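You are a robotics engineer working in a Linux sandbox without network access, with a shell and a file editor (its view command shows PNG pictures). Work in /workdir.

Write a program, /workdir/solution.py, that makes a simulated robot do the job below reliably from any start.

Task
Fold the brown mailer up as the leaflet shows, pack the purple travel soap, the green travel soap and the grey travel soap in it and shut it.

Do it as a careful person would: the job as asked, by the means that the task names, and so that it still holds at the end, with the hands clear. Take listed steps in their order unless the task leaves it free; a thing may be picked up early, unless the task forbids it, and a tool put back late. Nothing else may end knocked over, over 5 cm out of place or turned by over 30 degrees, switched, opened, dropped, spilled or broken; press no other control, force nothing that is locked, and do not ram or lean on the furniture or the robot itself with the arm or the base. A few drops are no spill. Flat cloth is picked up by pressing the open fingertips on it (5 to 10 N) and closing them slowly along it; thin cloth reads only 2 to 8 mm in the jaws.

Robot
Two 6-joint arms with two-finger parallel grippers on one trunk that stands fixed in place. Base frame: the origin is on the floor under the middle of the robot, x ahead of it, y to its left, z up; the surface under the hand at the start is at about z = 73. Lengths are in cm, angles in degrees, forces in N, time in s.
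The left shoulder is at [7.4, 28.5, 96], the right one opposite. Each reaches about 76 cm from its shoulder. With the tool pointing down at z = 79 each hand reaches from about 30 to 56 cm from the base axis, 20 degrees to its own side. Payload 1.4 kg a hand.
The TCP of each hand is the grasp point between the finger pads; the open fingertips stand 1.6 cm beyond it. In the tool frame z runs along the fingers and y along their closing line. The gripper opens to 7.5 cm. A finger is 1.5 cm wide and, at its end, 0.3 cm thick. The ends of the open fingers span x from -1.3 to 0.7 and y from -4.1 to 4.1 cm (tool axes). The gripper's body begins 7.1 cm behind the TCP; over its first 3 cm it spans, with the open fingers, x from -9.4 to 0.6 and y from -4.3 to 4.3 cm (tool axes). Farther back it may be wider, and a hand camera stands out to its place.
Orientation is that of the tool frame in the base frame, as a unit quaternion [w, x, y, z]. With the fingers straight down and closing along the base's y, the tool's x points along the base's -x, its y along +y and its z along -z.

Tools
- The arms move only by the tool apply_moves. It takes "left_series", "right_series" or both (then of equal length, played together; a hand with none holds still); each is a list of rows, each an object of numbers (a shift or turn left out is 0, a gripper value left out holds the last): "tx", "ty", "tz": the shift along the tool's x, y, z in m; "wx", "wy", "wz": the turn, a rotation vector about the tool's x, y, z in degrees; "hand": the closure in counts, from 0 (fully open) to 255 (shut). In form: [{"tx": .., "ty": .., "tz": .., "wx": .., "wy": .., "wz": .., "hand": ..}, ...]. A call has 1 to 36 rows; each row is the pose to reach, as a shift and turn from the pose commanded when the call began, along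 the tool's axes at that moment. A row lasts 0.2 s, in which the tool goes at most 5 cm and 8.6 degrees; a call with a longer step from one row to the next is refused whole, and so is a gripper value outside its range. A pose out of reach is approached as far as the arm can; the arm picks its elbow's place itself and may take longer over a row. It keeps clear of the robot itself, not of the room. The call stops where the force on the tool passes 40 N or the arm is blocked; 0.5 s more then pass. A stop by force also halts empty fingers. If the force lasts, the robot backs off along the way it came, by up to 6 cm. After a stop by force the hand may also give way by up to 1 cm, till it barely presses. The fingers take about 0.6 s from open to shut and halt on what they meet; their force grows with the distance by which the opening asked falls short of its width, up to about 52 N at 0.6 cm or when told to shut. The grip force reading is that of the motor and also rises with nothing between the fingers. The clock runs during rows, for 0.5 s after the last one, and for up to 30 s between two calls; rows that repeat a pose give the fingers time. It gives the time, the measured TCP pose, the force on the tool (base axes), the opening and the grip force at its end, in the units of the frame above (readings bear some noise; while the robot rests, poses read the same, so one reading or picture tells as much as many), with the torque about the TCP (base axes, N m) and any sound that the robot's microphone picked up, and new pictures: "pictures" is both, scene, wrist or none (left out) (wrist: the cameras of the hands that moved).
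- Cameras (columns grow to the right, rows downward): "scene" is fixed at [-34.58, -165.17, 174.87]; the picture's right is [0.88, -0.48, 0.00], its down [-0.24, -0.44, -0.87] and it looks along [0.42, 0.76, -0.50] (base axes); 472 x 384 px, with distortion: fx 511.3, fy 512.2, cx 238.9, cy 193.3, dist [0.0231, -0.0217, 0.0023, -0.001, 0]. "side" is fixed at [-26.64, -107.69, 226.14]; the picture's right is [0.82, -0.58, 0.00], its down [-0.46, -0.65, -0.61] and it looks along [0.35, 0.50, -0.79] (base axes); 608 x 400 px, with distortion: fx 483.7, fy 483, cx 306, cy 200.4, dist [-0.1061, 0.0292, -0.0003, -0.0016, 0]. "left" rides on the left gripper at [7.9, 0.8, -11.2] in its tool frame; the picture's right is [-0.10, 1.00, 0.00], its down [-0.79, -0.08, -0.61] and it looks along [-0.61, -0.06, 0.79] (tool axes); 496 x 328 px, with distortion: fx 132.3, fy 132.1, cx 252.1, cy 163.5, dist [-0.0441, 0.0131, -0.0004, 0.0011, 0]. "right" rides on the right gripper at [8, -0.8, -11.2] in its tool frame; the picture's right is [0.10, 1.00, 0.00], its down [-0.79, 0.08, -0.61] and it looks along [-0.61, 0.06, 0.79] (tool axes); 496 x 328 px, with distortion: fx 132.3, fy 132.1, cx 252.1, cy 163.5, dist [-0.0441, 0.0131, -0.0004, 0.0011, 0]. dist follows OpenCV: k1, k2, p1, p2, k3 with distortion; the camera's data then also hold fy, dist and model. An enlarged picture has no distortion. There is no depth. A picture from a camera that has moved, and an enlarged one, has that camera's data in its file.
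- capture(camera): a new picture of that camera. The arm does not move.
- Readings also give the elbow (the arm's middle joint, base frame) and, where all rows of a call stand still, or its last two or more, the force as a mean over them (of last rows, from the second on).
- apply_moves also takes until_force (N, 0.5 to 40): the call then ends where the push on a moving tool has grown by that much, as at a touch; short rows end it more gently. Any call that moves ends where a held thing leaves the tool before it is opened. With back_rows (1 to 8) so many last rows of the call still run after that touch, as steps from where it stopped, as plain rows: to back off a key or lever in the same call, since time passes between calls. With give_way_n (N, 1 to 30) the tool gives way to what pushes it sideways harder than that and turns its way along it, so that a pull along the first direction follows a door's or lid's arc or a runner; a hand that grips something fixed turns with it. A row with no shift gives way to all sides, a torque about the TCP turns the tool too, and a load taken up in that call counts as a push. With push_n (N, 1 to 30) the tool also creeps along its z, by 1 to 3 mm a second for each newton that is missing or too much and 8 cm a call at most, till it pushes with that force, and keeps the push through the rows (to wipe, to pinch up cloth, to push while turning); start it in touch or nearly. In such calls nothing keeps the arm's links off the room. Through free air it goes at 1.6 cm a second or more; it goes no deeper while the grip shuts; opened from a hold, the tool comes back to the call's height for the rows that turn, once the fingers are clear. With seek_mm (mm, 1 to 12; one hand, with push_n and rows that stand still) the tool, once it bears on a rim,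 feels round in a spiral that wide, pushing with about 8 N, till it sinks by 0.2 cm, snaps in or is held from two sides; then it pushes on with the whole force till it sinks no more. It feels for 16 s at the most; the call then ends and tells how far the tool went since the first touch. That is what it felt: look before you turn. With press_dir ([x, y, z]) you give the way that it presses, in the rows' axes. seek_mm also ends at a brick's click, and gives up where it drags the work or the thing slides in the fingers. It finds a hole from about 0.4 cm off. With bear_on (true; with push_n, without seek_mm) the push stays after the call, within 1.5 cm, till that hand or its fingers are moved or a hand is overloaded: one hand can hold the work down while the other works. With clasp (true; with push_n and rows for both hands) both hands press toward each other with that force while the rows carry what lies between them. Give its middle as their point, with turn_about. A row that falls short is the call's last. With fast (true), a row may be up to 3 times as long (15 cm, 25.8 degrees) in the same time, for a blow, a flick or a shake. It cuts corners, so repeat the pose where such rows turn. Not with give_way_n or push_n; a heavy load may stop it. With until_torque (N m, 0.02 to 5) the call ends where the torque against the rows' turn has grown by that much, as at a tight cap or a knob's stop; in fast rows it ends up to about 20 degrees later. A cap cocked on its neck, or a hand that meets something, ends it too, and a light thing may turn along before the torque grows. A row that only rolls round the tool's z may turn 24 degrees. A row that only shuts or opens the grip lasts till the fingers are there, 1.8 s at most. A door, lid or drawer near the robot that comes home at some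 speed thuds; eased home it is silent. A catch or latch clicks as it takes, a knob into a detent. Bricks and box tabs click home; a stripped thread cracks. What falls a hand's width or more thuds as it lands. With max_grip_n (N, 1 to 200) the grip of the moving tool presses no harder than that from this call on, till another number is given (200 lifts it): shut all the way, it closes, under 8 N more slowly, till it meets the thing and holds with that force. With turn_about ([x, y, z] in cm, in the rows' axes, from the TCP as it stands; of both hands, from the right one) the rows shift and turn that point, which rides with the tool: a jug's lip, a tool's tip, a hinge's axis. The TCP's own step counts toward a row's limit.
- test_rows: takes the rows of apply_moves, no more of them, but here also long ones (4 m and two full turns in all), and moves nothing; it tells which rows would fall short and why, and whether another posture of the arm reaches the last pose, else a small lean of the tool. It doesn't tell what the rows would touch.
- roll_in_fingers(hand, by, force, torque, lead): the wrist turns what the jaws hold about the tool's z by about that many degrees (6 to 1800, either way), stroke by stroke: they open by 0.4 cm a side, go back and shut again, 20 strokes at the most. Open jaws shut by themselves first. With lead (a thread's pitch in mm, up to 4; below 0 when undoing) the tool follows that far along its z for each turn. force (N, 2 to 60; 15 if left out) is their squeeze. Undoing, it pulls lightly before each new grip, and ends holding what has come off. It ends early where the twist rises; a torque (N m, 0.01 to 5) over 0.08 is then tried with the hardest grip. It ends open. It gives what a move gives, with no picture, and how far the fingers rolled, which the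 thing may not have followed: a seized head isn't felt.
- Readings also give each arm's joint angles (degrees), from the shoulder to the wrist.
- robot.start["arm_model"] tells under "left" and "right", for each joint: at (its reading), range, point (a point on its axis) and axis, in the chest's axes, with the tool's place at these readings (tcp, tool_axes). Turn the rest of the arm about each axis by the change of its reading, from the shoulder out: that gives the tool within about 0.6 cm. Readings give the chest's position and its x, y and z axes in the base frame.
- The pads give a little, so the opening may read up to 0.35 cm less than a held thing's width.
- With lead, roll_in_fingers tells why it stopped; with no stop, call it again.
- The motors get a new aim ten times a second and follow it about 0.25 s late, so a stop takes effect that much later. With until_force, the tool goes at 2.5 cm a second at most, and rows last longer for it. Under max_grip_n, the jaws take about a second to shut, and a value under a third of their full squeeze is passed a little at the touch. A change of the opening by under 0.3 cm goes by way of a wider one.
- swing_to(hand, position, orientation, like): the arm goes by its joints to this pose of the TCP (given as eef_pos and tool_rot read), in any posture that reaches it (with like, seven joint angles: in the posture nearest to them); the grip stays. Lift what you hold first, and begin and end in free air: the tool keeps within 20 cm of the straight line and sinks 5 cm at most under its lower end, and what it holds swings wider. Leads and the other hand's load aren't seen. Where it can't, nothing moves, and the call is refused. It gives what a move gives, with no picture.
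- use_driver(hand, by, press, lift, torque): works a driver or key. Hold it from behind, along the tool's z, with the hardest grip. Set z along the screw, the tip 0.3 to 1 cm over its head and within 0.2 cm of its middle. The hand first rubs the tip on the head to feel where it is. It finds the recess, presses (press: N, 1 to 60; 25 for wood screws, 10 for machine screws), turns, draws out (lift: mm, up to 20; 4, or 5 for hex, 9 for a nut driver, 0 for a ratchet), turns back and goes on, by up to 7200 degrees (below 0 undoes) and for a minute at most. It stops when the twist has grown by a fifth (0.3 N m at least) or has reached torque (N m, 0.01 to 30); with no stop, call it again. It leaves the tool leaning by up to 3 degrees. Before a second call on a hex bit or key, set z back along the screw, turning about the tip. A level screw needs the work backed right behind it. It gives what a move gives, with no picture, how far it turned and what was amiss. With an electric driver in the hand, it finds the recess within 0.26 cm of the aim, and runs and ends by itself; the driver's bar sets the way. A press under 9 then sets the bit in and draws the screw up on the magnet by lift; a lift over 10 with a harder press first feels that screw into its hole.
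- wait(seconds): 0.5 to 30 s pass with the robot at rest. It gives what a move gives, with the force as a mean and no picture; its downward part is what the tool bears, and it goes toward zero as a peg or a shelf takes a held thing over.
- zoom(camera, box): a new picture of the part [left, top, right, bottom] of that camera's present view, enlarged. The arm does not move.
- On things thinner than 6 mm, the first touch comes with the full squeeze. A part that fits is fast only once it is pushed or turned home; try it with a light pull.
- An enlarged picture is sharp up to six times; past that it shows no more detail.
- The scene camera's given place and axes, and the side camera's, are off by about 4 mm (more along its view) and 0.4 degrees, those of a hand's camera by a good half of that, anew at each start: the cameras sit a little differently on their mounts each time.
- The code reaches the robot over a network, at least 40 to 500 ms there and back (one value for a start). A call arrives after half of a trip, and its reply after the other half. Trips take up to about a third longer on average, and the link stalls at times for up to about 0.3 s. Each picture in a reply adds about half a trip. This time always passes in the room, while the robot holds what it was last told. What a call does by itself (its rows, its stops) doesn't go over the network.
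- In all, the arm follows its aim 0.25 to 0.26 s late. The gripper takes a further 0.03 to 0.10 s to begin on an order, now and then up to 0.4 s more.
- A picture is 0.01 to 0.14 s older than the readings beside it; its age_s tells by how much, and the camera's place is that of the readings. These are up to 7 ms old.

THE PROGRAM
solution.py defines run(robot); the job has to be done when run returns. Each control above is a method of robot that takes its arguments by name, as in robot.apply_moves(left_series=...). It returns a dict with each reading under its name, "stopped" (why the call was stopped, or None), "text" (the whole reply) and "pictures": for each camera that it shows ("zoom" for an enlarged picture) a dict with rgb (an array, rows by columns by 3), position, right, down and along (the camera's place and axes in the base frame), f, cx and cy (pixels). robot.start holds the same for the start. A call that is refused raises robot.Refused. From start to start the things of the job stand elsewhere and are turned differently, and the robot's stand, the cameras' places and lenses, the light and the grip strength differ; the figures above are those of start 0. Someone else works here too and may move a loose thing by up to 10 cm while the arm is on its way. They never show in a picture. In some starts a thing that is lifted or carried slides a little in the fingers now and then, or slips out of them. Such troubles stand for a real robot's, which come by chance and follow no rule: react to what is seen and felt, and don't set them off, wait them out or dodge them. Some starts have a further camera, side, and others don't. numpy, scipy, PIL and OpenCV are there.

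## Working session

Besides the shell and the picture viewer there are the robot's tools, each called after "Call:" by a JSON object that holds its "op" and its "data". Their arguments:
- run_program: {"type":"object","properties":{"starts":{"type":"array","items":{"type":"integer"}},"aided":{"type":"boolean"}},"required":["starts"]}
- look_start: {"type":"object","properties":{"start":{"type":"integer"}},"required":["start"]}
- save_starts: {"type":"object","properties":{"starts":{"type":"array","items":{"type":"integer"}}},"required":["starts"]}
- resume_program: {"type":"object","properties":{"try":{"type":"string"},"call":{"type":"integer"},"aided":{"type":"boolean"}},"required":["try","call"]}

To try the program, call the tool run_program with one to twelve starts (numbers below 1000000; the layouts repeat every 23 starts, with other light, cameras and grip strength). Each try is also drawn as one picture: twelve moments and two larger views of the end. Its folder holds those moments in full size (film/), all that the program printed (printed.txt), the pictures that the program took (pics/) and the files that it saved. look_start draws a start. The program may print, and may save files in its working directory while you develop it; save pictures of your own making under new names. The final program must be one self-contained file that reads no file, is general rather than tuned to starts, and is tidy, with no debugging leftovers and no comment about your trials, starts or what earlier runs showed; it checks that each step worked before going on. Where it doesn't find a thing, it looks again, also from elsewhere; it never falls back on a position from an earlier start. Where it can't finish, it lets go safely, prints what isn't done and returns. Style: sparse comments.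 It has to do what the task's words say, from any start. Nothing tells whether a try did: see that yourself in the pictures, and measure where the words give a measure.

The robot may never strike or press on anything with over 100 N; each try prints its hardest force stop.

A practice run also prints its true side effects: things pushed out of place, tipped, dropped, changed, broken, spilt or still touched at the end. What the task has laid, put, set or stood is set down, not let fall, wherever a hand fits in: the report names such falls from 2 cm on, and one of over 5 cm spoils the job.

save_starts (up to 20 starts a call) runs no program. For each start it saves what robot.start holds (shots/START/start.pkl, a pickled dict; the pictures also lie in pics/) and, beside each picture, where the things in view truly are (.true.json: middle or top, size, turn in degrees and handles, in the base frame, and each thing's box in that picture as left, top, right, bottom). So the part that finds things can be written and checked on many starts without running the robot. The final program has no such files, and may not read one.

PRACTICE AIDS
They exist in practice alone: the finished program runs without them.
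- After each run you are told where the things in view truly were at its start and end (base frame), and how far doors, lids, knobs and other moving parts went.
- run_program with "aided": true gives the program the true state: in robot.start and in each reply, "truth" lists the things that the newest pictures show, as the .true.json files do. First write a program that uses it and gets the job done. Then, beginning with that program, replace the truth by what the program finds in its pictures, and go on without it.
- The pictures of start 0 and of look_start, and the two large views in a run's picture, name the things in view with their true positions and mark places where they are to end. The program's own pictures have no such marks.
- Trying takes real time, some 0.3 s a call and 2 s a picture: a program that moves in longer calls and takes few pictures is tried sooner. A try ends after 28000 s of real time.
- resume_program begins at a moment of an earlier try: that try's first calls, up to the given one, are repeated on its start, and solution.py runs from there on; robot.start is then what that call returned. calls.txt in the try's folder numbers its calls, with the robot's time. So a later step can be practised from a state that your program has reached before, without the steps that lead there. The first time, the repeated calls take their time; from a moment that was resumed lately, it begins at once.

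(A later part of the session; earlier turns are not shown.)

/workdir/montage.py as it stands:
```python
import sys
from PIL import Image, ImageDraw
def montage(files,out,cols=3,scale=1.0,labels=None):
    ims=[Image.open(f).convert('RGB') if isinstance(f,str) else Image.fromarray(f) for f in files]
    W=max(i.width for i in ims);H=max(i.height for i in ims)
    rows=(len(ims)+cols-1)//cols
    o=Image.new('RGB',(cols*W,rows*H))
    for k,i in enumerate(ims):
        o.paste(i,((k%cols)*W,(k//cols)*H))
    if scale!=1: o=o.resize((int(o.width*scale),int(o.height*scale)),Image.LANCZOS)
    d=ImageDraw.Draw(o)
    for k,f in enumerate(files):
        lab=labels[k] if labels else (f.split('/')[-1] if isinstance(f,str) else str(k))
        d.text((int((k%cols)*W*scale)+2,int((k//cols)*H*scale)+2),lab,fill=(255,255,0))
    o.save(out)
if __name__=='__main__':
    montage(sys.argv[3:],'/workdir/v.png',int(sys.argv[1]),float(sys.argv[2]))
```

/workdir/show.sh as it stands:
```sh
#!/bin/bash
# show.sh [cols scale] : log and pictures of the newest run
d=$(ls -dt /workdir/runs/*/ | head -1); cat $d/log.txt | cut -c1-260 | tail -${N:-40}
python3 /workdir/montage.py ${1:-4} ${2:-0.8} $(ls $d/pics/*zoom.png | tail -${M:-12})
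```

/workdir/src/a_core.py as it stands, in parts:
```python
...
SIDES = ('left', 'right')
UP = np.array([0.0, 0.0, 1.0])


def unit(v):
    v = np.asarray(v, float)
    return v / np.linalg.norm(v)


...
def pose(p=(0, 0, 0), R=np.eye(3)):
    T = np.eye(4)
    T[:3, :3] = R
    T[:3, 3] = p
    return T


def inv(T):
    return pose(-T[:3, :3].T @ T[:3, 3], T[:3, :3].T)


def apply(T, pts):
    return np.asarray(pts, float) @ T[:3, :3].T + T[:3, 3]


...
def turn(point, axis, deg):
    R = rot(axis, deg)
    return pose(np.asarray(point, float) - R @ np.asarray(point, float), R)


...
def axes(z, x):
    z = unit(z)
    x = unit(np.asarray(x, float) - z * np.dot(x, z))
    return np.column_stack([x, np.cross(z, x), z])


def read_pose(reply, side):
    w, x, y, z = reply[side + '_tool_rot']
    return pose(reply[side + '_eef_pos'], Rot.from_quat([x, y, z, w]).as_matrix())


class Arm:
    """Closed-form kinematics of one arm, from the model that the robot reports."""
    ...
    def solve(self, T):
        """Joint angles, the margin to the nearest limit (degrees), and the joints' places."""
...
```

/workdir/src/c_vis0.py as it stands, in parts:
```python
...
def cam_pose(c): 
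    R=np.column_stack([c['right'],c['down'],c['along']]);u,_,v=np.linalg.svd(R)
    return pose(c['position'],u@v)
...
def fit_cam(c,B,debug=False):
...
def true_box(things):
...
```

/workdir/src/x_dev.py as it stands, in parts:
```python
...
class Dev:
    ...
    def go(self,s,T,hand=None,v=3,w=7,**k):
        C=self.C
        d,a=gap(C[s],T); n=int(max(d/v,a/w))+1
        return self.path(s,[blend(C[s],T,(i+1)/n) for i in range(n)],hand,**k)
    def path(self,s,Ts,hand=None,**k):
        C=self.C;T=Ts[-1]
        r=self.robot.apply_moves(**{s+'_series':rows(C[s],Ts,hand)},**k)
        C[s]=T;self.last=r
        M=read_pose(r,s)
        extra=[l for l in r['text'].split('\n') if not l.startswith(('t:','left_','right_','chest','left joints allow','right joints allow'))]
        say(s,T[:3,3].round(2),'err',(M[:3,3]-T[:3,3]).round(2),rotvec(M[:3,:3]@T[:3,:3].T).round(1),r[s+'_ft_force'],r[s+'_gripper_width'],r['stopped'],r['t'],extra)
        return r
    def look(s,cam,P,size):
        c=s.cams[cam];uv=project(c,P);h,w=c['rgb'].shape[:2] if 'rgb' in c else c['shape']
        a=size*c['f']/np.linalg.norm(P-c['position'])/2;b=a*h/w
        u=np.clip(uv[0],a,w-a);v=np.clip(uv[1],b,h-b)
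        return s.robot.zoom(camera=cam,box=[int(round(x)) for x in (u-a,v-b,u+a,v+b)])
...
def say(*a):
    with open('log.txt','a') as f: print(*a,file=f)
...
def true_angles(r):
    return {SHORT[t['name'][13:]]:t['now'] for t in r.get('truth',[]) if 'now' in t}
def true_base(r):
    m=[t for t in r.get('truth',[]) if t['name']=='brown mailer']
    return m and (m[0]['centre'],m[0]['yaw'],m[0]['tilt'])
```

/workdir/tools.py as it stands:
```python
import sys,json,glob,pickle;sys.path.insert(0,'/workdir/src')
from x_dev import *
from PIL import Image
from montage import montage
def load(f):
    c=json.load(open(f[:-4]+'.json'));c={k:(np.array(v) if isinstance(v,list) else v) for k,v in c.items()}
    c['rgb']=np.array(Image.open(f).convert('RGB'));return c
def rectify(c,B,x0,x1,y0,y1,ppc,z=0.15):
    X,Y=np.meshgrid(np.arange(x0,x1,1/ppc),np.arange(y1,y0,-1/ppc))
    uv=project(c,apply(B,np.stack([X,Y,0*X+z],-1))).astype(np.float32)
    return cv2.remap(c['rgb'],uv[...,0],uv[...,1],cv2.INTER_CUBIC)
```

View /workdir/v.png

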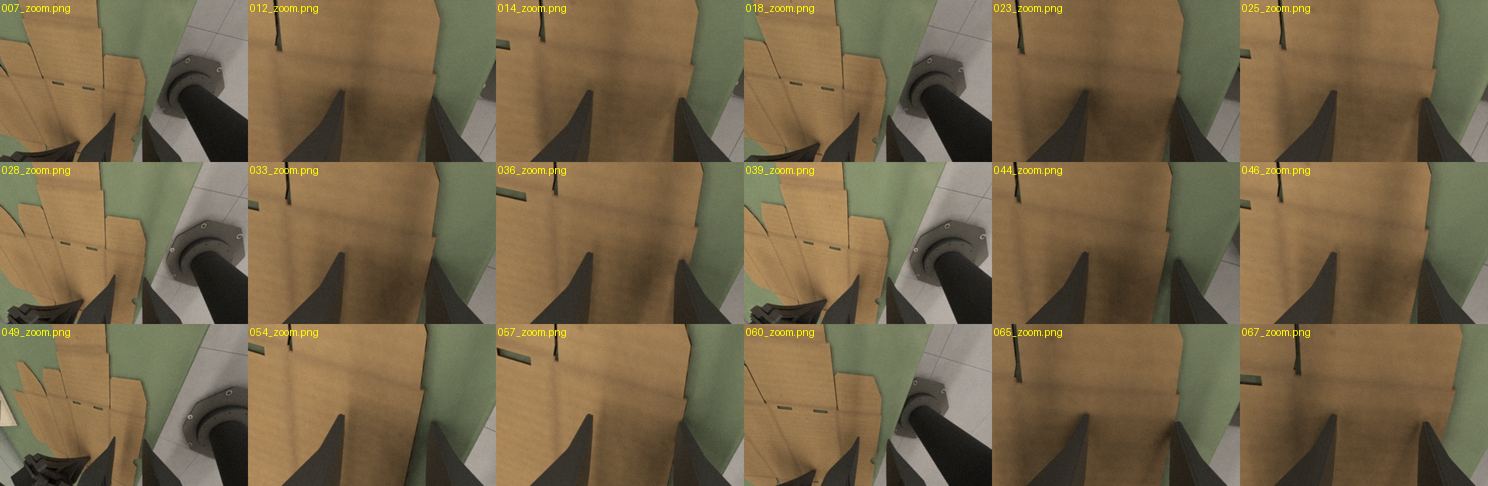

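```bash
cd /workdir; python3 - <<'E'
s=open('src/x_dev.py').read()
s=s.replace("        C[s]=T;self.last=r\n","        C[s]=T;self.last=r\n        import pickle\n        with open('moves.pkl','ab') as f: pickle.dump((s,T,{k:v for k,v in r.items() if k!='pictures'}),f)\n")
open('src/x_dev.py','w').write(s)
E
cat > solution.py <<'E'
import sys,os,pickle
sys.path.insert(0,'/workdir/src')
from c_vis0 import *
from x_dev import *
def run(robot):
    d=Dev(robot); B=true_box(robot.start['truth'])
    def T(p,z,x): return B@pose(p,axes(z,x))
    def calib(s):
        z=robot.zoom(camera=s,box=[99,10,397,207])['pictures']['zoom']
        Tc,n,res=fit_cam(z,B);E=cam_pose(z)@inv(Tc);return E
    def show(tag,pic=True):
        r=d.look('scene',apply(B,[0,-4,5]),45)
        say('#',tag,true_base(r),{k:v for k,v in true_angles(r).items() if abs(v)>0.5})
    z=[0.6,-0.3,-1]
    H=T([-2,4,6],z,[-1,0,0])
    d.go('left',H,hand=255);EL=calib('left')
    d.go('left',EL@T([-2,4,2.6],z,[-1,0,0]))
    d.go('left',EL@T([-2,4,-2],z,[-1,0,0]),v=0.4)
    tilt=10
    R=axes([-0.0,np.tan(np.radians(tilt)),-1],[1,0,0]);w=3.0
    k=-np.sign(R[1,1])
    def F(y,h): return B@pose([6,y,h],R)@pose([0.3,-k*w/2,-1.6])
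    d.go('right',F(-13.2,4),hand=255*(1-w/7.5));ER=calib('right')
    d.go('right',ER@F(-13.0,1))
    d.go('right',ER@F(-13.0,-0.3),v=0.3)
    d.go('right',ER@F(-10.5,0),v=0.3)
    for y,h in ((-10.5,1.4),(-10.5,2.4),(-10.3,3.4),(-9.5,4.5)):
        d.go('right',ER@F(y,h),v=0.2);show('lift')
    d.go('right',ER@F(-14,4.5),v=0.5);show('rel')
    d.go('right',ER@F(-14,2),hand=255);
    w=0;R=axes([-0.0,0.5,-1],[1,0,0])
    def arc(a,r=5.5,o=0.4): return ER@F(-5.4-r*np.cos(np.radians(a))-o*np.sin(np.radians(a)),r*np.sin(np.radians(a))-o*np.cos(np.radians(a)))
    d.go('right',ER@F(-14,1))
    a0=15
    for a in (60,90,105,120):
        d.path('right',[arc(u) for u in np.linspace(a0,a,12)]);show(('at',a))
        d.path('right',[arc(u) for u in np.linspace(a,a-50,8)]);show('rel');a0=a-50
    robot.wait(seconds=20);show('20s')
E
```

```text
(no output)
```

Call:
{"op": "run_program", "data": {"starts": [14], "aided": true}}

```text
start 14: the program ran to its end; ended at 70 s after 39 calls; force stops 0; side effects: parcel is still touched; picture: runs/012_start14/film.png
truly, at the start (base frame, cm): brown mailer middle [46.9, -2.9, 73.1], turned -85.0 degrees; travel soap middle [42.4, 25.9, 73.9], turned 11.0 degrees; brown mailer inside top [47.3, -2.8, 73.3], turned -85.0 degrees; travel soap middle [54.5, 37.3, 73.9], turned 102.0 degrees; travel soap middle [49.8, -45.8, 73.9], turned -98.0 degrees; brown mailer left front ear middle [36.9, 8.7, 73.1], turned to -0.0 degrees (shut 90.0, open 0.0); brown mailer left wall top middle [45.2, 15.0, 73.1], turned to 0.0 degrees (shut 90.0, open 0.0); brown mailer left inner wall middle [44.9, 19.0, 73.1], turned to 0.0 degrees (shut 90.0, open 0.0); brown mailer left outer wall middle [45.6, 11.1, 73.1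], turned to -0.0 degrees (shut 90.0, open 0.0); brown mailer front wall middle [37.9, -3.7, 73.1], turned to -0.0 degrees (shut 90.0, open 0.0); brown mailer right front ear middle [39.1, -16.0, 73.1], turned to -0.0 degrees (shut 90.0, open 0.0); brown mailer left back ear middle [54.6, 10.3, 73.1], turned to 0.0 degrees (shut 90.0, open 0.0); brown mailer right outer wall middle [48.1, -16.8, 73.1], turned to -0.0 degrees (shut 90.0, open 0.0); brown mailer right wall top middle [48.5, -20.8, 73.1], turned to 0.0 degrees (shut 90.0, open 0.0); brown mailer right inner wall middle [48.8, -24.7, 73.1], turned to 0.0 degrees (shut 90.0, open 0.0); brown mailer back wall middle [55.9, -2.0, 73.1], turned to -0.0 degrees (shut 90.0, open 0.0)
truly, at the end (base frame, cm): brown mailer middle [47.8, -4.4, 73.1], turned -84.0 degrees; travel soap middle [42.4, 25.9, 73.9], turned 11.0 degrees; brown mailer inside top [48.2, -4.4, 73.3], turned -84.0 degrees; travel soap middle [54.5, 37.3, 73.9], turned 102.0 degrees; travel soap middle [49.8, -45.8, 73.9], turned -98.0 degrees; brown mailer back wall middle [56.8, -3.5, 73.1], turned to 0.0 degrees (shut 90.0, open 0.0); brown mailer front wall middle [38.8, -5.3, 73.2], turned to 0.0 degrees (shut 90.0, open 0.0); brown mailer right outer wall middle [49.2, -18.3, 73.1], turned to 0.0 degrees (shut 90.0, open 0.0); brown mailer right back ear middle [57.9, -15.8, 73.2], turned to 0.0 degrees (shut 90.0, open 0.0); brown mailer right front ear middle [40.2, -17.7, 73.2], turned to 0.0 degrees (shut 90.0, open 0.0); brown mailer right wall top middle [49.6, -22.3, 73.2], turned to -0.0 degrees (shut 90.0, open 0.0); brown mailer left outer wall middle [46.3, 9.5, 73.1], turned to 0.0 degrees (shut 90.0, open 0.0); brown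 mailer left back ear middle [55.3, 8.8, 73.2], turned to 0.0 degrees (shut 90.0, open 0.0); brown mailer lid middle [65.6, -2.6, 73.2], turned to -0.0 degrees (shut 90.0, open 0.0); brown mailer left front ear middle [37.6, 7.0, 73.2], turned to 0.0 degrees (shut 90.0, open 0.0); brown mailer right inner wall middle [50.0, -26.2, 73.2], turned to -0.0 degrees (shut 90.0, open 0.0)
truly, parts that move: brown mailer left front ear turns from 90 (shut) to 0 (open) degrees: -0 at the start, -0 to -0 on the way, 0 at the end; brown mailer left wall top turns from 90 (shut) to 0 (open) degrees: 0 at the start, 0 to 0 on the way, 0 at the end; brown mailer left inner wall turns from 90 (shut) to 0 (open) degrees: 0 at the start, 0 to 0 on the way, 0 at the end; brown mailer left outer wall turns from 90 (shut) to 0 (open) degrees: -0 at the start, -0 to -0 on the way, 0 at the end; brown mailer front wall turns from 90 (shut) to 0 (open) degrees: -0 at the start, -0 to -0 on the way, 0 at the end; brown mailer right front ear turns from 90 (shut) to 0 (open) degrees: -0 at the start, -0 to -0 on the way, 0 at the end; brown mailer left back ear turns from 90 (shut) to 0 (open) degrees: 0 at the start, 0 to 0 on the way, 0 at the end; brown mailer right outer wall turns from 90 (shut) to 0 (open) degrees: -0 at the start, -0 to -0 on the way, 0 at the end
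```

```bash
cd /workdir; M=14 N=60 ./show.sh 5 0.6 | grep -B1 '^#' | grep -v '^--'
```

```text
right [ 38.56 -11.57  76.38] err [-5.42 -0.12  7.91] [  2.7   3.7 -39.8] [0.4, 0.0, -0.8] 3.05 None 16.0 []
# lift ([47.7, -4.3, 73.1], -84.0, 0) {}
right [ 38.58 -11.56  77.38] err [-5.46 -0.3   7.91] [  2.6   3.7 -39.8] [0.4, -0.6, 0.0] 3.05 None 17.8 []
# lift ([47.7, -4.3, 73.1], -84.0, 0) {}
right [ 38.81 -11.54  78.38] err [-5.35 -0.4   7.91] [  2.7   3.6 -39.9] [0.5, 0.1, 0.0] 3.05 None 19.7 []
# lift ([47.7, -4.3, 73.1], -84.0, 0) {}
right [ 39.64 -11.47  79.45] err [-5.41 -1.03  7.87] [  2.5   3.6 -39.9] [-0.1, 0.0, -0.8] 3.05 None 21.9 []
# lift ([47.7, -4.3, 73.1], -84.0, 0) {}
right [ 35.16 -11.87  79.58] err [-4.47  2.01  8.38] [  3.1   3.7 -39.7] [1.5, 1.1, 0.1] 3.05 None 24.7 []
# rel ([47.7, -4.3, 73.1], -84.0, 0) {}
right [ 38.72 -11.55  79.14] err [-4.29 -1.13  7.73] [  4.5  11.1 -39.5] [-0.7, -0.3, 0.1] 0.0 None 30.4 []
# ('at', 60) ([47.7, -4.4, 73.1], -84.0, 0) {}
right [ 36.23 -11.78  75.2 ] err [-4.14  1.17  8.93] [  5.4  11.2 -39.3] [-0.2, 0.5, 1.5] 0.0 None 32.8 []
# rel ([47.7, -4.4, 73.1], -84.0, 0) {}
right [ 41.43 -11.31  80.  ] err [-4.64 -3.01  7.45] [  5.1  11.  -39.5] [-1.4, -0.6, 0.2] 0.0 None 35.9 []
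# ('at', 90) ([47.7, -4.4, 73.1], -84.0, 0) {}
right [ 37.31 -11.68  77.84] err [-4.03  0.08  8.46] [  5.3  11.5 -39.3] [0.9, -0.5, 0.6] 0.0 None 38.3 []
# rel ([47.7, -4.4, 73.1], -84.0, 0) {}
right [ 42.86 -11.18  79.87] err [-5.06 -3.94  7.2 ] [  4.8  11.2 -39.6] [-2.6, -0.6, 1.0] 0.0 None 41.4 []
# ('at', 105) ([47.7, -4.4, 73.1], -84.0, 0) {}
right [ 38.33 -11.59  78.86] err [-4.07 -0.81  8.  ] [  5.   11.6 -39.4] [2.3, 0.1, 0.0] 0.0 None 43.8 []
# rel ([47.7, -4.4, 73.1], -84.0, 0) {}
right [ 44.21 -11.06  79.38] err [-5.36 -4.58  6.88] [  4.8  11.2 -39.6] [-0.7, -1.5, 0.2] 0.0 None 47.0 []
# ('at', 120) ([47.7, -4.4, 73.1], -84.0, 0) {}
right [ 39.57 -11.47  79.58] err [-4.12 -1.62  7.67] [  5.3  11.5 -39.3] [1.4, 0.0, -0.3] 0.0 None 49.4 []
# rel ([47.7, -4.4, 73.1], -84.0, 0) {}
# 20s ([47.8, -4.4, 73.1], -84.0, 0) {}
```

View /workdir/v.png

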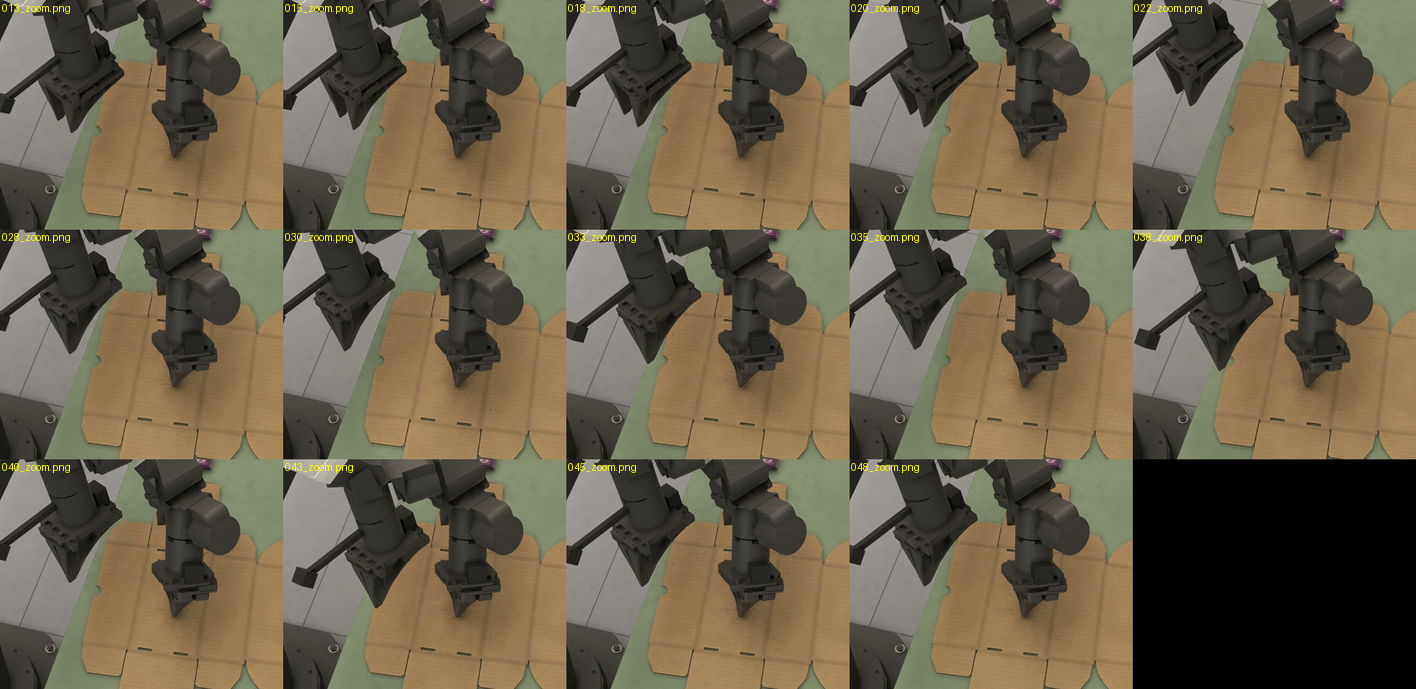

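```bash
cd /workdir; head -8 runs/012_start14/log.txt | cut -c1-330
```

```text
left [50.67 -0.51 79.  ] err [-0.87  1.17  1.2 ] [2.3 0.4 5.6] [-0.3, 1.0, -0.1] 0.0 None 3.2 ["left hand out of reach, approached as far as the arm can: row 13 (row 13: the arm can't take that pose from this posture; short by 1.7 cm and 6.0 degrees)"]
left [47.31 -7.55 74.17] err [0.18 1.37 1.29] [2.3 0.3 5.8] [3.9, -1.7, 2.2] 0.0 None 4.8 []
left [47.74 -7.32 69.6 ] err [0.63 0.27 5.5 ] [-0.6 -0.9  5.5] [-4.1, 4.5, 12.6] 0.0 None 7.9 []
right [ 35.48 -10.22  78.84] err [-0.56  0.47  8.53] [  6.2   2.4 -40.5] [0.6, -0.6, 1.6] 3.05 None 10.3 ['right hand out of reach, approached as far as the arm can: row 9 (row 9: the arm would meet the other arm; short by 1.2 cm and 6.0 degrees)', 'the right forearm leant on something, up to 5 N']
right [ 36.05 -11.79  76.05] err [-2.99  0.41  7.62] [  3.1   3.6 -39.7] [0.8, 0.2, -0.3] 3.05 None 11.5 ['the right forearm leant on something, up to 7 N']
right [ 36.02 -11.8   74.75] err [-2.81  0.41  8.7 ] [  3.3   3.3 -39.8] [0.7, 1.4, 0.3] 3.05 None 12.8 ['right hand out of reach, approached as far as the arm can: row 3 (row 3: the arm would meet the other arm; short by 0.4 cm and 0.0 degrees)']
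right [ 38.52 -11.57  74.98] err [-5.31  0.17  8.46] [  3.3   3.3 -39.8] [-0.9, 0.8, 0.1] 3.05 None 13.8 ['right hand out of reach, approached as far as the arm can: row 2 (row 2: the arm would meet the other arm; short by 0.6 cm and 0.0 degrees)']
right [ 38.56 -11.57  76.38] err [-5.42 -0.12  7.91] [  2.7   3.7 -39.8] [0.4, 0.0, -0.8] 3.05 None 16.0 []
```

```bash
cd /workdir; sed -i "s/z=\[0.6,-0.3,-1\]/z=[0.4,0,-1]/; s/T(\[-2,4,/T([-5,1,/; s/d.go('left',H,hand=255)/d.go('left',H,hand=0)/" solution.py; sed -i 's/B@pose(\[6,y,h\],R)/B@pose([7.5,y,h],R)/' solution.py
```

```text
(no output)
```

Call:
{"op": "run_program", "data": {"starts": [14], "aided": true}}

```text
start 14: the program ran to its end; ended at 73 s after 39 calls; force stops 0; side effects: parcel is still touched; picture: runs/013_start14/film.png
truly, at the start (base frame, cm): brown mailer middle [46.9, -2.9, 73.1], turned -85.0 degrees; travel soap middle [42.4, 25.9, 73.9], turned 11.0 degrees; brown mailer inside top [47.3, -2.8, 73.3], turned -85.0 degrees; travel soap middle [54.5, 37.3, 73.9], turned 102.0 degrees; travel soap middle [49.8, -45.8, 73.9], turned -98.0 degrees; brown mailer left front ear middle [36.9, 8.7, 73.1], turned to -0.0 degrees (shut 90.0, open 0.0); brown mailer left wall top middle [45.2, 15.0, 73.1], turned to 0.0 degrees (shut 90.0, open 0.0); brown mailer left inner wall middle [44.9, 19.0, 73.1], turned to 0.0 degrees (shut 90.0, open 0.0); brown mailer left outer wall middle [45.6, 11.1, 73.1], turned to -0.0 degrees (shut 90.0, open 0.0); brown mailer front wall middle [37.9, -3.7, 73.1], turned to -0.0 degrees (shut 90.0, open 0.0); brown mailer right front ear middle [39.1, -16.0, 73.1], turned to -0.0 degrees (shut 90.0, open 0.0); brown mailer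 left back ear middle [54.6, 10.3, 73.1], turned to 0.0 degrees (shut 90.0, open 0.0); brown mailer right outer wall middle [48.1, -16.8, 73.1], turned to -0.0 degrees (shut 90.0, open 0.0); brown mailer right wall top middle [48.5, -20.8, 73.1], turned to 0.0 degrees (shut 90.0, open 0.0); brown mailer right inner wall middle [48.8, -24.7, 73.1], turned to 0.0 degrees (shut 90.0, open 0.0); brown mailer back wall middle [55.9, -2.0, 73.1], turned to -0.0 degrees (shut 90.0, open 0.0)
truly, at the end (base frame, cm): brown mailer middle [47.4, -3.1, 73.1], turned -84.0 degrees; travel soap middle [42.4, 25.9, 73.9], turned 11.0 degrees; brown mailer inside top [47.8, -3.1, 73.3], turned -84.0 degrees; travel soap middle [54.5, 37.3, 73.9], turned 102.0 degrees; travel soap middle [49.8, -45.8, 73.9], turned -98.0 degrees; brown mailer right front ear middle [39.9, -16.4, 73.2], turned to -0.0 degrees (shut 90.0, open 0.0); brown mailer left outer wall middle [45.9, 10.8, 73.1], turned to 0.0 degrees (shut 90.0, open 0.0); brown mailer front wall middle [38.4, -4.1, 73.2], turned to 0.5 degrees (shut 90.0, open 0.0); brown mailer back wall middle [56.4, -2.2, 73.1], turned to 0.0 degrees (shut 90.0, open 0.0); brown mailer left back ear middle [54.9, 10.2, 73.2], turned to 0.0 degrees (shut 90.0, open 0.0); brown mailer left front ear middle [37.2, 8.2, 73.2], turned to 0.0 degrees (shut 90.0, open 0.0); brown mailer left wall top middle [45.4, 14.7, 73.2], turned to -0.0 degrees (shut 90.0, open 0.0); brown mailer right outer wall middle [48.9, -17.1, 73.2], turned to 0.0 degrees (shut 90.0, open 0.0); brown mailer right wall top middle [49.3, -21.0, 73.2], turned to -0.0 degrees (shut 90.0, open 0.0); brown mailer left inner wall middle [45.0, 18.6, 73.2], turned to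 -0.0 degrees (shut 90.0, open 0.0); brown mailer lid middle [65.2, -1.2, 73.2], turned to -0.0 degrees (shut 90.0, open 0.0)
truly, parts that move: brown mailer left front ear turns from 90 (shut) to 0 (open) degrees: -0 at the start, -0 to -0 on the way, 0 at the end; brown mailer left wall top turns from 90 (shut) to 0 (open) degrees: 0 at the start, 0 to 0 on the way, -0 at the end; brown mailer left inner wall turns from 90 (shut) to 0 (open) degrees: 0 at the start, 0 to 0 on the way, -0 at the end; brown mailer left outer wall turns from 90 (shut) to 0 (open) degrees: -0 at the start, -0 to -0 on the way, 0 at the end; brown mailer front wall turns from 90 (shut) to 0 (open) degrees: -0 at the start, -0 to 0.6 on the way, 0.5 at the end; brown mailer right front ear turns from 90 (shut) to 0 (open) degrees: -0 at the start, -0 to -0 on the way, -0 at the end; brown mailer left back ear turns from 90 (shut) to 0 (open) degrees: 0 at the start, 0 to 0 on the way, 0 at the end; brown mailer right outer wall turns from 90 (shut) to 0 (open) degrees: -0 at the start, -0 to 0.1 on the way, 0 at the end
```

```bash
cd /workdir; M=14 N=60 ./show.sh 5 0.6 | grep -B1 -e '^#' -e reach | grep -v '^--'
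```

```text
right [ 38.06 -11.66  76.19] err [-0.53 -0.07 -0.34] [0.1 1.4 0. ] [-0.2, 0.5, -0.2] 3.0 None 18.1 []
# lift ([47.3, -3.1, 73.1], -84.0, 0) {'front': 0.6}
right [ 38.08 -11.66  77.19] err [-0.36  0.01 -0.34] [0.4 0.8 0.1] [0.4, -0.7, 0.0] 3.0 None 20.0 []
# lift ([47.3, -3.1, 73.1], -84.0, 0) {'front': 0.6}
right [ 38.3  -11.65  78.18] err [-0.37  0.08 -0.42] [0.4 0.8 0.1] [0.4, 0.0, 0.0] 3.0 None 22.0 []
# lift ([47.3, -3.1, 73.1], -84.0, 0) {'front': 0.6}
right [ 39.12 -11.59  79.27] err [-0.2   0.1  -0.36] [0.4 0.6 0.1] [0.7, 0.7, -1.4] 3.0 None 24.2 []
# lift ([47.3, -3.1, 73.1], -84.0, 0) {'front': 0.6}
right [ 34.64 -11.95  79.36] err [ 0.02  0.   -0.15] [0.1 0.6 0.1] [2.1, 1.4, -0.7] 3.0 None 26.9 []
# rel ([47.3, -3.1, 73.1], -84.0, 0) {'front': 0.6}
right [ 38.21 -11.67  78.94] err [-0.2  -0.09 -0.21] [-0.5  0.2 -0. ] [-0.6, -0.3, 0.0] 0.0 None 33.0 []
# ('at', 60) ([47.3, -3.1, 73.1], -84.0, 0) {'front': 0.6}
right [ 35.74 -11.84  74.99] err [0.17 0.08 0.27] [0.2 0.1 0.1] [-0.1, 0.7, 1.1] 0.0 None 35.3 []
# rel ([47.3, -3.1, 73.1], -84.0, 0) {'front': 0.6}
right [ 40.91 -11.46  79.82] err [ 0.03 -0.04  0.04] [ 0.  -0.3  0. ] [-1.4, -0.7, -0.4] 0.0 None 38.5 []
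# ('at', 90) ([47.3, -3.1, 73.1], -84.0, 0) {}
right [ 36.81 -11.77  77.64] err [0.23 0.12 0.22] [0.3 0.  0.2] [0.5, 0.8, 1.1] 0.0 None 40.9 []
# rel ([47.3, -3.1, 73.1], -84.0, 0) {}
right [ 42.34 -11.34  79.71] err [-0.08 -0.05  0.07] [ 0.  -0.3  0. ] [-1.5, -0.9, 0.2] 0.0 None 44.1 []
# ('at', 105) ([47.3, -3.1, 73.1], -84.0, 0) {}
right [ 37.82 -11.7   78.66] err [ 0.02 -0.12 -0.17] [-0.3  0.6  0.3] [0.0, -0.2, -0.1] 0.0 None 46.5 []
# rel ([47.3, -3.1, 73.1], -84.0, 0) {}
right [ 43.7  -11.23  79.22] err [-0.75 -0.11  0.36] [-0.8  0.7  0.3] [-5.7, -3.4, 4.8] 0.0 None 49.6 []
# ('at', 120) ([47.3, -3.1, 73.1], -84.0, 0) {}
right [ 39.05 -11.6   79.39] err [ 0.02 -0.14 -0.27] [-0.3  0.6  0.3] [1.2, 0.3, -0.9] 0.0 None 52.0 []
# rel ([47.4, -3.1, 73.1], -84.0, 0) {}
# 20s ([47.4, -3.1, 73.1], -84.0, 0) {}
```

View /workdir/v.png

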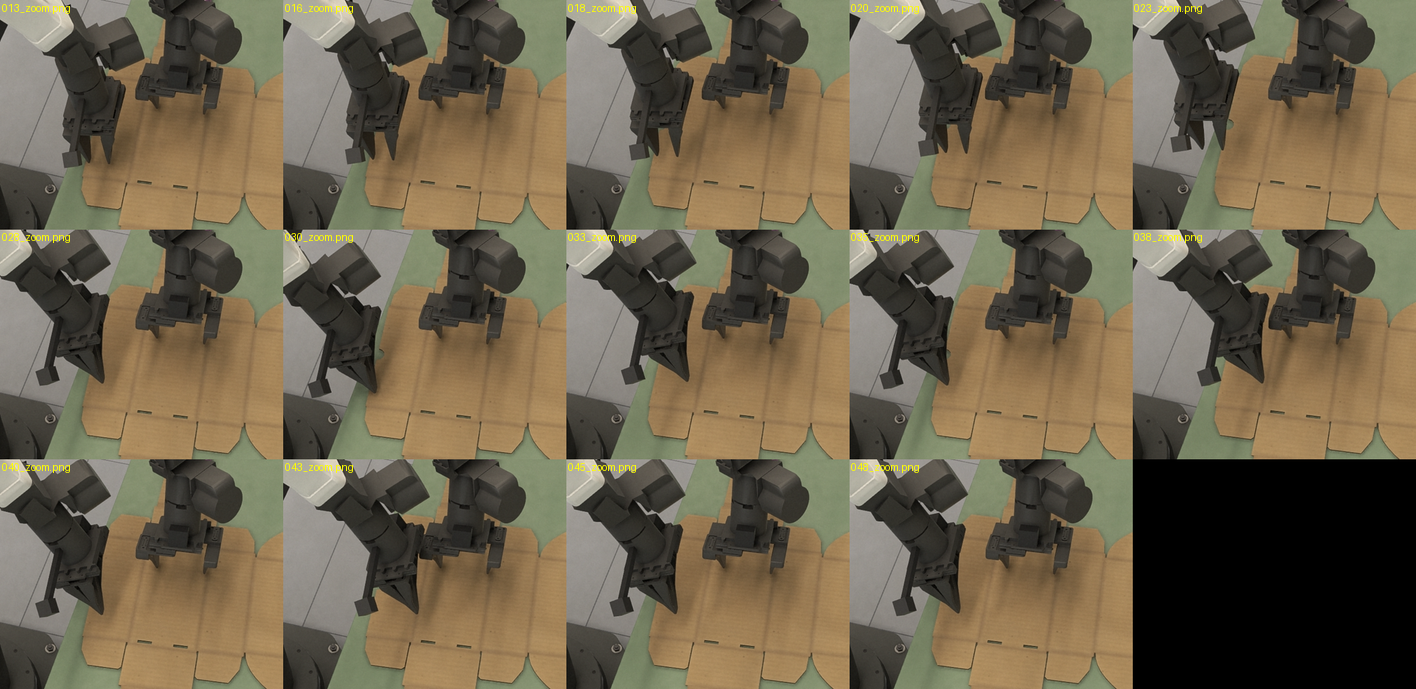

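```bash
cd /workdir; python3 - <<'E'
s=open('src/a_core.py').read()
s+='''
    def screws(self, T):
        """A point on each joint's axis, and that axis, with the tool at T."""
        q, _, (shoulder, elbow, p4, w) = self.solve(T)
        a = np.radians(q[0])
        lat = np.array([-np.sin(a), np.cos(a), 0.0])
        return [(self.base, UP), (shoulder, lat), (elbow, lat), (p4, lat),
                (w, -np.cross(lat, unit(w - p4))), (w, -T[:3, 2])]
'''
open('src/a_core.py','w').write(s)
E
cat > fitk.py <<'E'
from tools import *
st=pickle.load(open('shots/14/start.pkl','rb'))
f=open('runs/013_start14/moves.pkl','rb');L=[]
while True:
    try:L.append(pickle.load(f))
    except EOFError:break
D=[];Tq=[]
for s,T,r in L:
    A=Arm(st,s);M=read_pose(r,s)
    dq=A.solve(M)[0]-A.solve(T)[0]
    F=np.array(r[s+'_ft_force']);m=np.array(r[s+'_wrist_torque'])
    tau=np.array([a@(np.cross(M[:3,3]-p,F)/100+m) for p,a in A.screws(M)])
    D.append(np.radians(dq));Tq.append(tau)
    if len(D)<9: print(s,dq.round(1),tau.round(2))
D=np.array(D);Tq=np.array(Tq)
k=(D*Tq).sum(0)/(D*D).sum(0);print(k.round(1),(Tq-D*k).std(0).round(2)); print(np.degrees(np.median(abs(D),0)).round(2))
E
python3 fitk.py; head -8 runs/013_start14/log.txt
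```

```text
left [ 0.4 -0.5  0.5  0.   0.1 -0.3] [0.13 0.63 1.55 1.23 0.05 0.2 ]
left [-0.1 -0.6  0.5 -0.5  0.3 -0.3] [ 0.11 -0.48  0.38  0.57  0.03  0.13]
left [ 0.1 -4.4 -0.8  4.7  0.  -0.3] [-0.01 -5.74 -1.    1.62 -0.25  0.27]
right [ 0.1 -0.2 -0.2  0.1 -0.2  0.6] [-0.2  -0.16  0.03  0.12 -0.07 -0.02]
right [ 0.3 -0.7  0.4 -0.  -0.1  0.3] [ 0.16 -0.12  0.16  0.19  0.04 -0.03]
right [ 0.1 -0.4  0.   0.1 -0.2  0. ] [-0.05  0.14  0.05 -0.02 -0.03  0.03]
right [ 0.5 -0.6  0.9  2.1  1.2  0.8] [ 0.51 -0.27  0.78  0.75  0.21 -0.15]
right [0.  0.3 0.2 0.5 0.9 0.1] [ 0.17  0.03 -0.03 -0.04  0.11 -0.03]
[ 15.3  64.8  58.9  17.2   4.7 -10.1] [0.15 0.46 0.34 0.38 0.08 0.07]
[0.13 0.4  0.36 0.38 0.32 0.26]
left [47.41  2.21 79.  ] err [0.03 0.38 0.16] [0.1 0.1 0.7] [-4.2, 3.0, 0.5] 7.49 None 3.2 []
left [47.07  2.27 75.78] err [ 0.05 -0.08  0.3 ] [-0.1 -0.5  0.2] [-2.2, 1.6, 2.1] 7.49 None 4.5 []
left [47.02  2.18 71.18] err [ 0.28 -0.07  3.79] [-0.3 -0.3  0.4] [-7.0, 4.8, 15.9] 7.49 None 7.5 []
right [ 35.62 -11.71  78.84] err [0.08 0.11 0.18] [ 0.2 -0.3 -0.5] [0.0, -0.6, 0.8] 3.0 None 11.0 []
right [ 35.56 -11.86  75.84] err [-0.15  0.1   0.26] [ 0.2 -0.3  0. ] [-0.9, 0.0, 0.9] 3.0 None 12.0 []
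right [ 35.53 -11.85  74.54] err [0.09 0.07 0.23] [ 0.1 -0.3  0. ] [0.2, -0.1, -0.5] 3.0 None 13.6 []
right [ 38.03 -11.65  74.79] err [-1.47 -0.23 -0.05] [-0.4  2.6 -0.1] [-3.4, -0.3, 2.8] 3.02 None 16.0 []
right [ 38.06 -11.66  76.19] err [-0.53 -0.07 -0.34] [0.1 1.4 0. ] [-0.2, 0.5, -0.2] 3.0 None 18.1 []
```

```bash
cd /workdir; python3 - <<'E'
s=open('src/a_core.py').read()
s=s.replace("UP = np.array([0.0, 0.0, 1.0])\n","UP = np.array([0.0, 0.0, 1.0])\nJOINT_STIFFNESS = np.array([80.0, 80, 80, 10, 10, 10])\nJOINT_FRICTION = np.array([0.3, 0.55, 0.5, 0.06, 0.06, 0.06])\n")
s+='''
    def levers(self, T, point):
        return np.array([np.cross(a, apply(T, point) - p) / 100 for p, a in self.screws(T)])

    def pressing(self, T, point, force):
        """The command under which the soft joints rest at T while that tool point exerts the force."""
        bends = np.degrees(self.levers(T, point) @ force / JOINT_STIFFNESS)
        for (p, a), d in list(zip(self.screws(T), bends))[::-1]:
            T = turn(p, a, d) @ T
        return T

    def exerted(self, command, T, point):
        """The force that the tool point exerts, from how far the joints stand off their command."""
        torque = np.radians(self.solve(command)[0] - self.solve(T)[0]) * JOINT_STIFFNESS
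        return np.linalg.lstsq(self.levers(T, point) / JOINT_FRICTION[:, None], torque / JOINT_FRICTION, rcond=None)[0]
'''
s=s.replace("(w, -np.cross(lat, unit(w - p4)))","(w, np.cross(unit(w - p4), lat))")
open('src/a_core.py','w').write(s)
E
python3 -c "
from tools import *
st=pickle.load(open('shots/14/start.pkl','rb'));A=Arm(st,'right')
T=pose([36,-11,75],axes([0.2,0,-1],[0,-1,0]));q=A.solve(T)[0]
for p,a in A.screws(T): print((A.solve(turn(p,a,1)@T)[0]-q).round(2))
for F in np.eye(3)*5:
    C=A.pressing(T,[0,0,1.6],F);print((C-T)[:3,3].round(2),A.exerted(C,T,[0,0,1.6]).round(2))
"
cat > solution.py <<'E'
import sys,os,pickle
sys.path.insert(0,'/workdir/src')
from c_vis0 import *
from x_dev import *
def run(robot):
    d=Dev(robot); B=true_box(robot.start['truth']);A={s:Arm(robot.start,s) for s in SIDES};tip=[-0.3,0,1.6]
    def T(p,z,x): return B@pose(p,axes(z,x))
    def calib(s):
        z=robot.zoom(camera=s,box=[99,10,397,207])['pictures']['zoom']
        Tc,n,res=fit_cam(z,B);E=cam_pose(z)@inv(Tc);return E
    def show(tag,pic=True):
        r=d.look('side',apply(B,[7,-10,2]),25)
        r=robot.zoom(camera='right',box=[218,120,298,173])
        M=read_pose(d.last,'right')
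        say('#',tag,true_base(r),{k:v for k,v in true_angles(r).items() if abs(v)>0.2},'F',(B[:3,:3].T@A['right'].exerted(d.C['right'],M,tip)).round(1),'tip',apply(inv(ER@B)@M,[-0.3,k*w/2,1.6]).round(2))
    z=[0.3,0,-1]
    H=T([-7,0,6],z,[-1,0,0])
    d.go('left',H,hand=0);EL=calib('left')
    H=EL@T([-7,0,1.9],z,[-1,0,0])
    d.go('left',H)
    d.go('left',A['left'].pressing(H,tip,[0,0,-16]),v=0.4)
    B=true_box(robot.capture(camera='scene')['truth'])
    tilt=14
    R=axes([-0.0,np.tan(np.radians(tilt)),-1],[1,0,0]);w=3.0
    k=-np.sign(R[1,1])
    def F(y,h): return B@pose([7.5,y,h],R)@pose([0.3,-k*w/2,-1.6])
    def P(y,h,f): return A['right'].pressing(ER@F(y,h),tip,B[:3,:3]@f)
    d.go('right',F(-13.2,4),hand=255*(1-w/7.5));ER=calib('right')
    d.go('right',ER@F(-12.9,1))
    d.go('right',P(-12.9,0,[0,0,-2]),v=0.3)
    d.go('right',P(-12.68,0,[0,5,-1.5]),v=0.3);show('push')
    for y,h,f in ((-12.68,0.2,[0,5,1]),(-12.68,0.6,[0,5,2]),(-12.6,1.2,[0,5,2]),(-12.4,2.0,[0,4,2]),(-11.7,3.6,[0,2,2])):
        d.go('right',P(y,h,f),v=0.15);show('lift')
    d.go('right',ER@F(-14,4.0),v=0.5);show('rel')
E
```

```text
[1. 0. 0. 0. 0. 0.]
[0. 1. 0. 0. 0. 0.]
[ 0. -0.  1.  0.  0.  0.]
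[ 0. -0.  0.  1.  0.  0.]
[ 0. -0.  0.  0.  1.  0.]
[ 0.  0.  0.  0.  0. -1.]
[3.34 1.07 1.31] [4.55 0.16 0.29]
[1.09 3.41 0.5 ] [ 0.  5. -0.]
[1.04 0.3  1.07] [-0.09  0.03  5.06]
```

Call:
{"op": "run_program", "data": {"starts": [14], "aided": true}}

```text
start 14: the program ran to its end; ended at 33 s after 30 calls; force stops 0; side effects: parcel is still touched; picture: runs/014_start14/film.png
truly, at the start (base frame, cm): brown mailer middle [46.9, -2.9, 73.1], turned -85.0 degrees; travel soap middle [42.4, 25.9, 73.9], turned 11.0 degrees; brown mailer inside top [47.3, -2.8, 73.3], turned -85.0 degrees; travel soap middle [54.5, 37.3, 73.9], turned 102.0 degrees; travel soap middle [49.8, -45.8, 73.9], turned -98.0 degrees; brown mailer left front ear middle [36.9, 8.7, 73.1], turned to -0.0 degrees (shut 90.0, open 0.0); brown mailer left wall top middle [45.2, 15.0, 73.1], turned to 0.0 degrees (shut 90.0, open 0.0); brown mailer left inner wall middle [44.9, 19.0, 73.1], turned to 0.0 degrees (shut 90.0, open 0.0); brown mailer left outer wall middle [45.6, 11.1, 73.1], turned to -0.0 degrees (shut 90.0, open 0.0); brown mailer front wall middle [37.9, -3.7, 73.1], turned to -0.0 degrees (shut 90.0, open 0.0); brown mailer right front ear middle [39.1, -16.0, 73.1], turned to -0.0 degrees (shut 90.0, open 0.0); brown mailer left back ear middle [54.6, 10.3, 73.1], turned to 0.0 degrees (shut 90.0, open 0.0); brown mailer right outer wall middle [48.1, -16.8, 73.1], turned to -0.0 degrees (shut 90.0, open 0.0); brown mailer right wall top middle [48.5, -20.8, 73.1], turned to 0.0 degrees (shut 90.0, open 0.0); brown mailer right inner wall middle [48.8, -24.7, 73.1], turned to 0.0 degrees (shut 90.0, open 0.0); brown mailer back wall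 middle [55.9, -2.0, 73.1], turned to -0.0 degrees (shut 90.0, open 0.0)
truly, at the end (base frame, cm): brown mailer middle [47.0, -2.8, 73.1], turned -84.0 degrees; travel soap middle [42.4, 25.9, 73.9], turned 11.0 degrees; brown mailer inside top [47.4, -2.8, 73.3], turned -84.0 degrees; travel soap middle [54.5, 37.3, 73.9], turned 102.0 degrees; travel soap middle [49.8, -45.8, 73.9], turned -98.0 degrees; brown mailer left outer wall middle [45.6, 11.1, 73.1], turned to 0.0 degrees (shut 90.0, open 0.0); brown mailer right front ear middle [39.4, -16.1, 73.2], turned to -0.0 degrees (shut 90.0, open 0.0); brown mailer left front ear middle [36.9, 8.6, 73.2], turned to 0.0 degrees (shut 90.0, open 0.0); brown mailer front wall middle [38.0, -3.7, 73.1], turned to 0.0 degrees (shut 90.0, open 0.0); brown mailer left back ear middle [54.6, 10.4, 73.2], turned to 0.0 degrees (shut 90.0, open 0.0); brown mailer left wall top middle [45.2, 15.1, 73.2], turned to -0.0 degrees (shut 90.0, open 0.0); brown mailer back wall middle [56.0, -1.9, 73.1], turned to 0.0 degrees (shut 90.0, open 0.0); brown mailer left inner wall middle [44.8, 19.0, 73.2], turned to -0.0 degrees (shut 90.0, open 0.0); brown mailer right outer wall middle [48.4, -16.8, 73.2], turned to 0.1 degrees (shut 90.0, open 0.0); brown mailer right wall top middle [48.8, -20.7, 73.2], turned to -0.0 degrees (shut 90.0, open 0.0); brown mailer left lid wing middle [63.6, 10.8, 73.2], turned to 0.0 degrees (shut 90.0, open 0.0)
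truly, parts that move: brown mailer left front ear turns from 90 (shut) to 0 (open) degrees: -0 at the start, -0 to -0 on the way, 0 at the end; brown mailer left wall top turns from 90 (shut) to 0 (open) degrees: 0 at the start, 0 to 0 on the way, -0 at the end; brown mailer left inner wall turns from 90 (shut) to 0 (open) degrees: 0 at the start, 0 to 0 on the way, -0 at the end; brown mailer left outer wall turns from 90 (shut) to 0 (open) degrees: -0 at the start, -0 to -0 on the way, 0 at the end; brown mailer front wall turns from 90 (shut) to 0 (open) degrees: -0 at the start, -0 to -0 on the way, 0 at the end; brown mailer right front ear turns from 90 (shut) to 0 (open) degrees: -0 at the start, -0 to -0 on the way, -0 at the end; brown mailer left back ear turns from 90 (shut) to 0 (open) degrees: 0 at the start, 0 to 0 on the way, 0 at the end; brown mailer right outer wall turns from 90 (shut) to 0 (open) degrees: -0 at the start, -0 to 0.1 on the way, 0.1 at the end
```

```bash
cd /workdir; M=14 N=60 ./show.sh 4 0.55 | grep -e '^#' -e reach | grep -v '^--'
```

```text
# push ([46.9, -2.9, 73.1], -85.0, 0) {} F [ 0.   3.8 -0.6] tip [  7.25 -12.14   0.11]
# lift ([47.0, -2.8, 73.1], -84.0, 0) {} F [0.  0.1 2. ] tip [ 6.35 -9.56  1.06]
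# lift ([47.0, -2.8, 73.1], -84.0, 0) {} F [ 0.  -0.3  1.4] tip [ 6.17 -8.75  2.12]
# lift ([47.0, -2.8, 73.1], -84.0, 0) {} F [ 0.  -0.3  1.6] tip [ 6.2  -8.72  2.66]
# lift ([47.0, -2.8, 73.1], -84.0, 0) {} F [ 0.1 -0.9  1. ] tip [ 6.39 -9.03  3.31]
# lift ([47.0, -2.8, 73.1], -84.0, 0) {} F [-0.2 -0.2  0.2] tip [ 6.93 -9.76  4.39]
# rel ([47.0, -2.8, 73.1], -84.0, 0) {} F [-0.2 -0.1 -0.2] tip [  7.48 -13.87   3.96]
```

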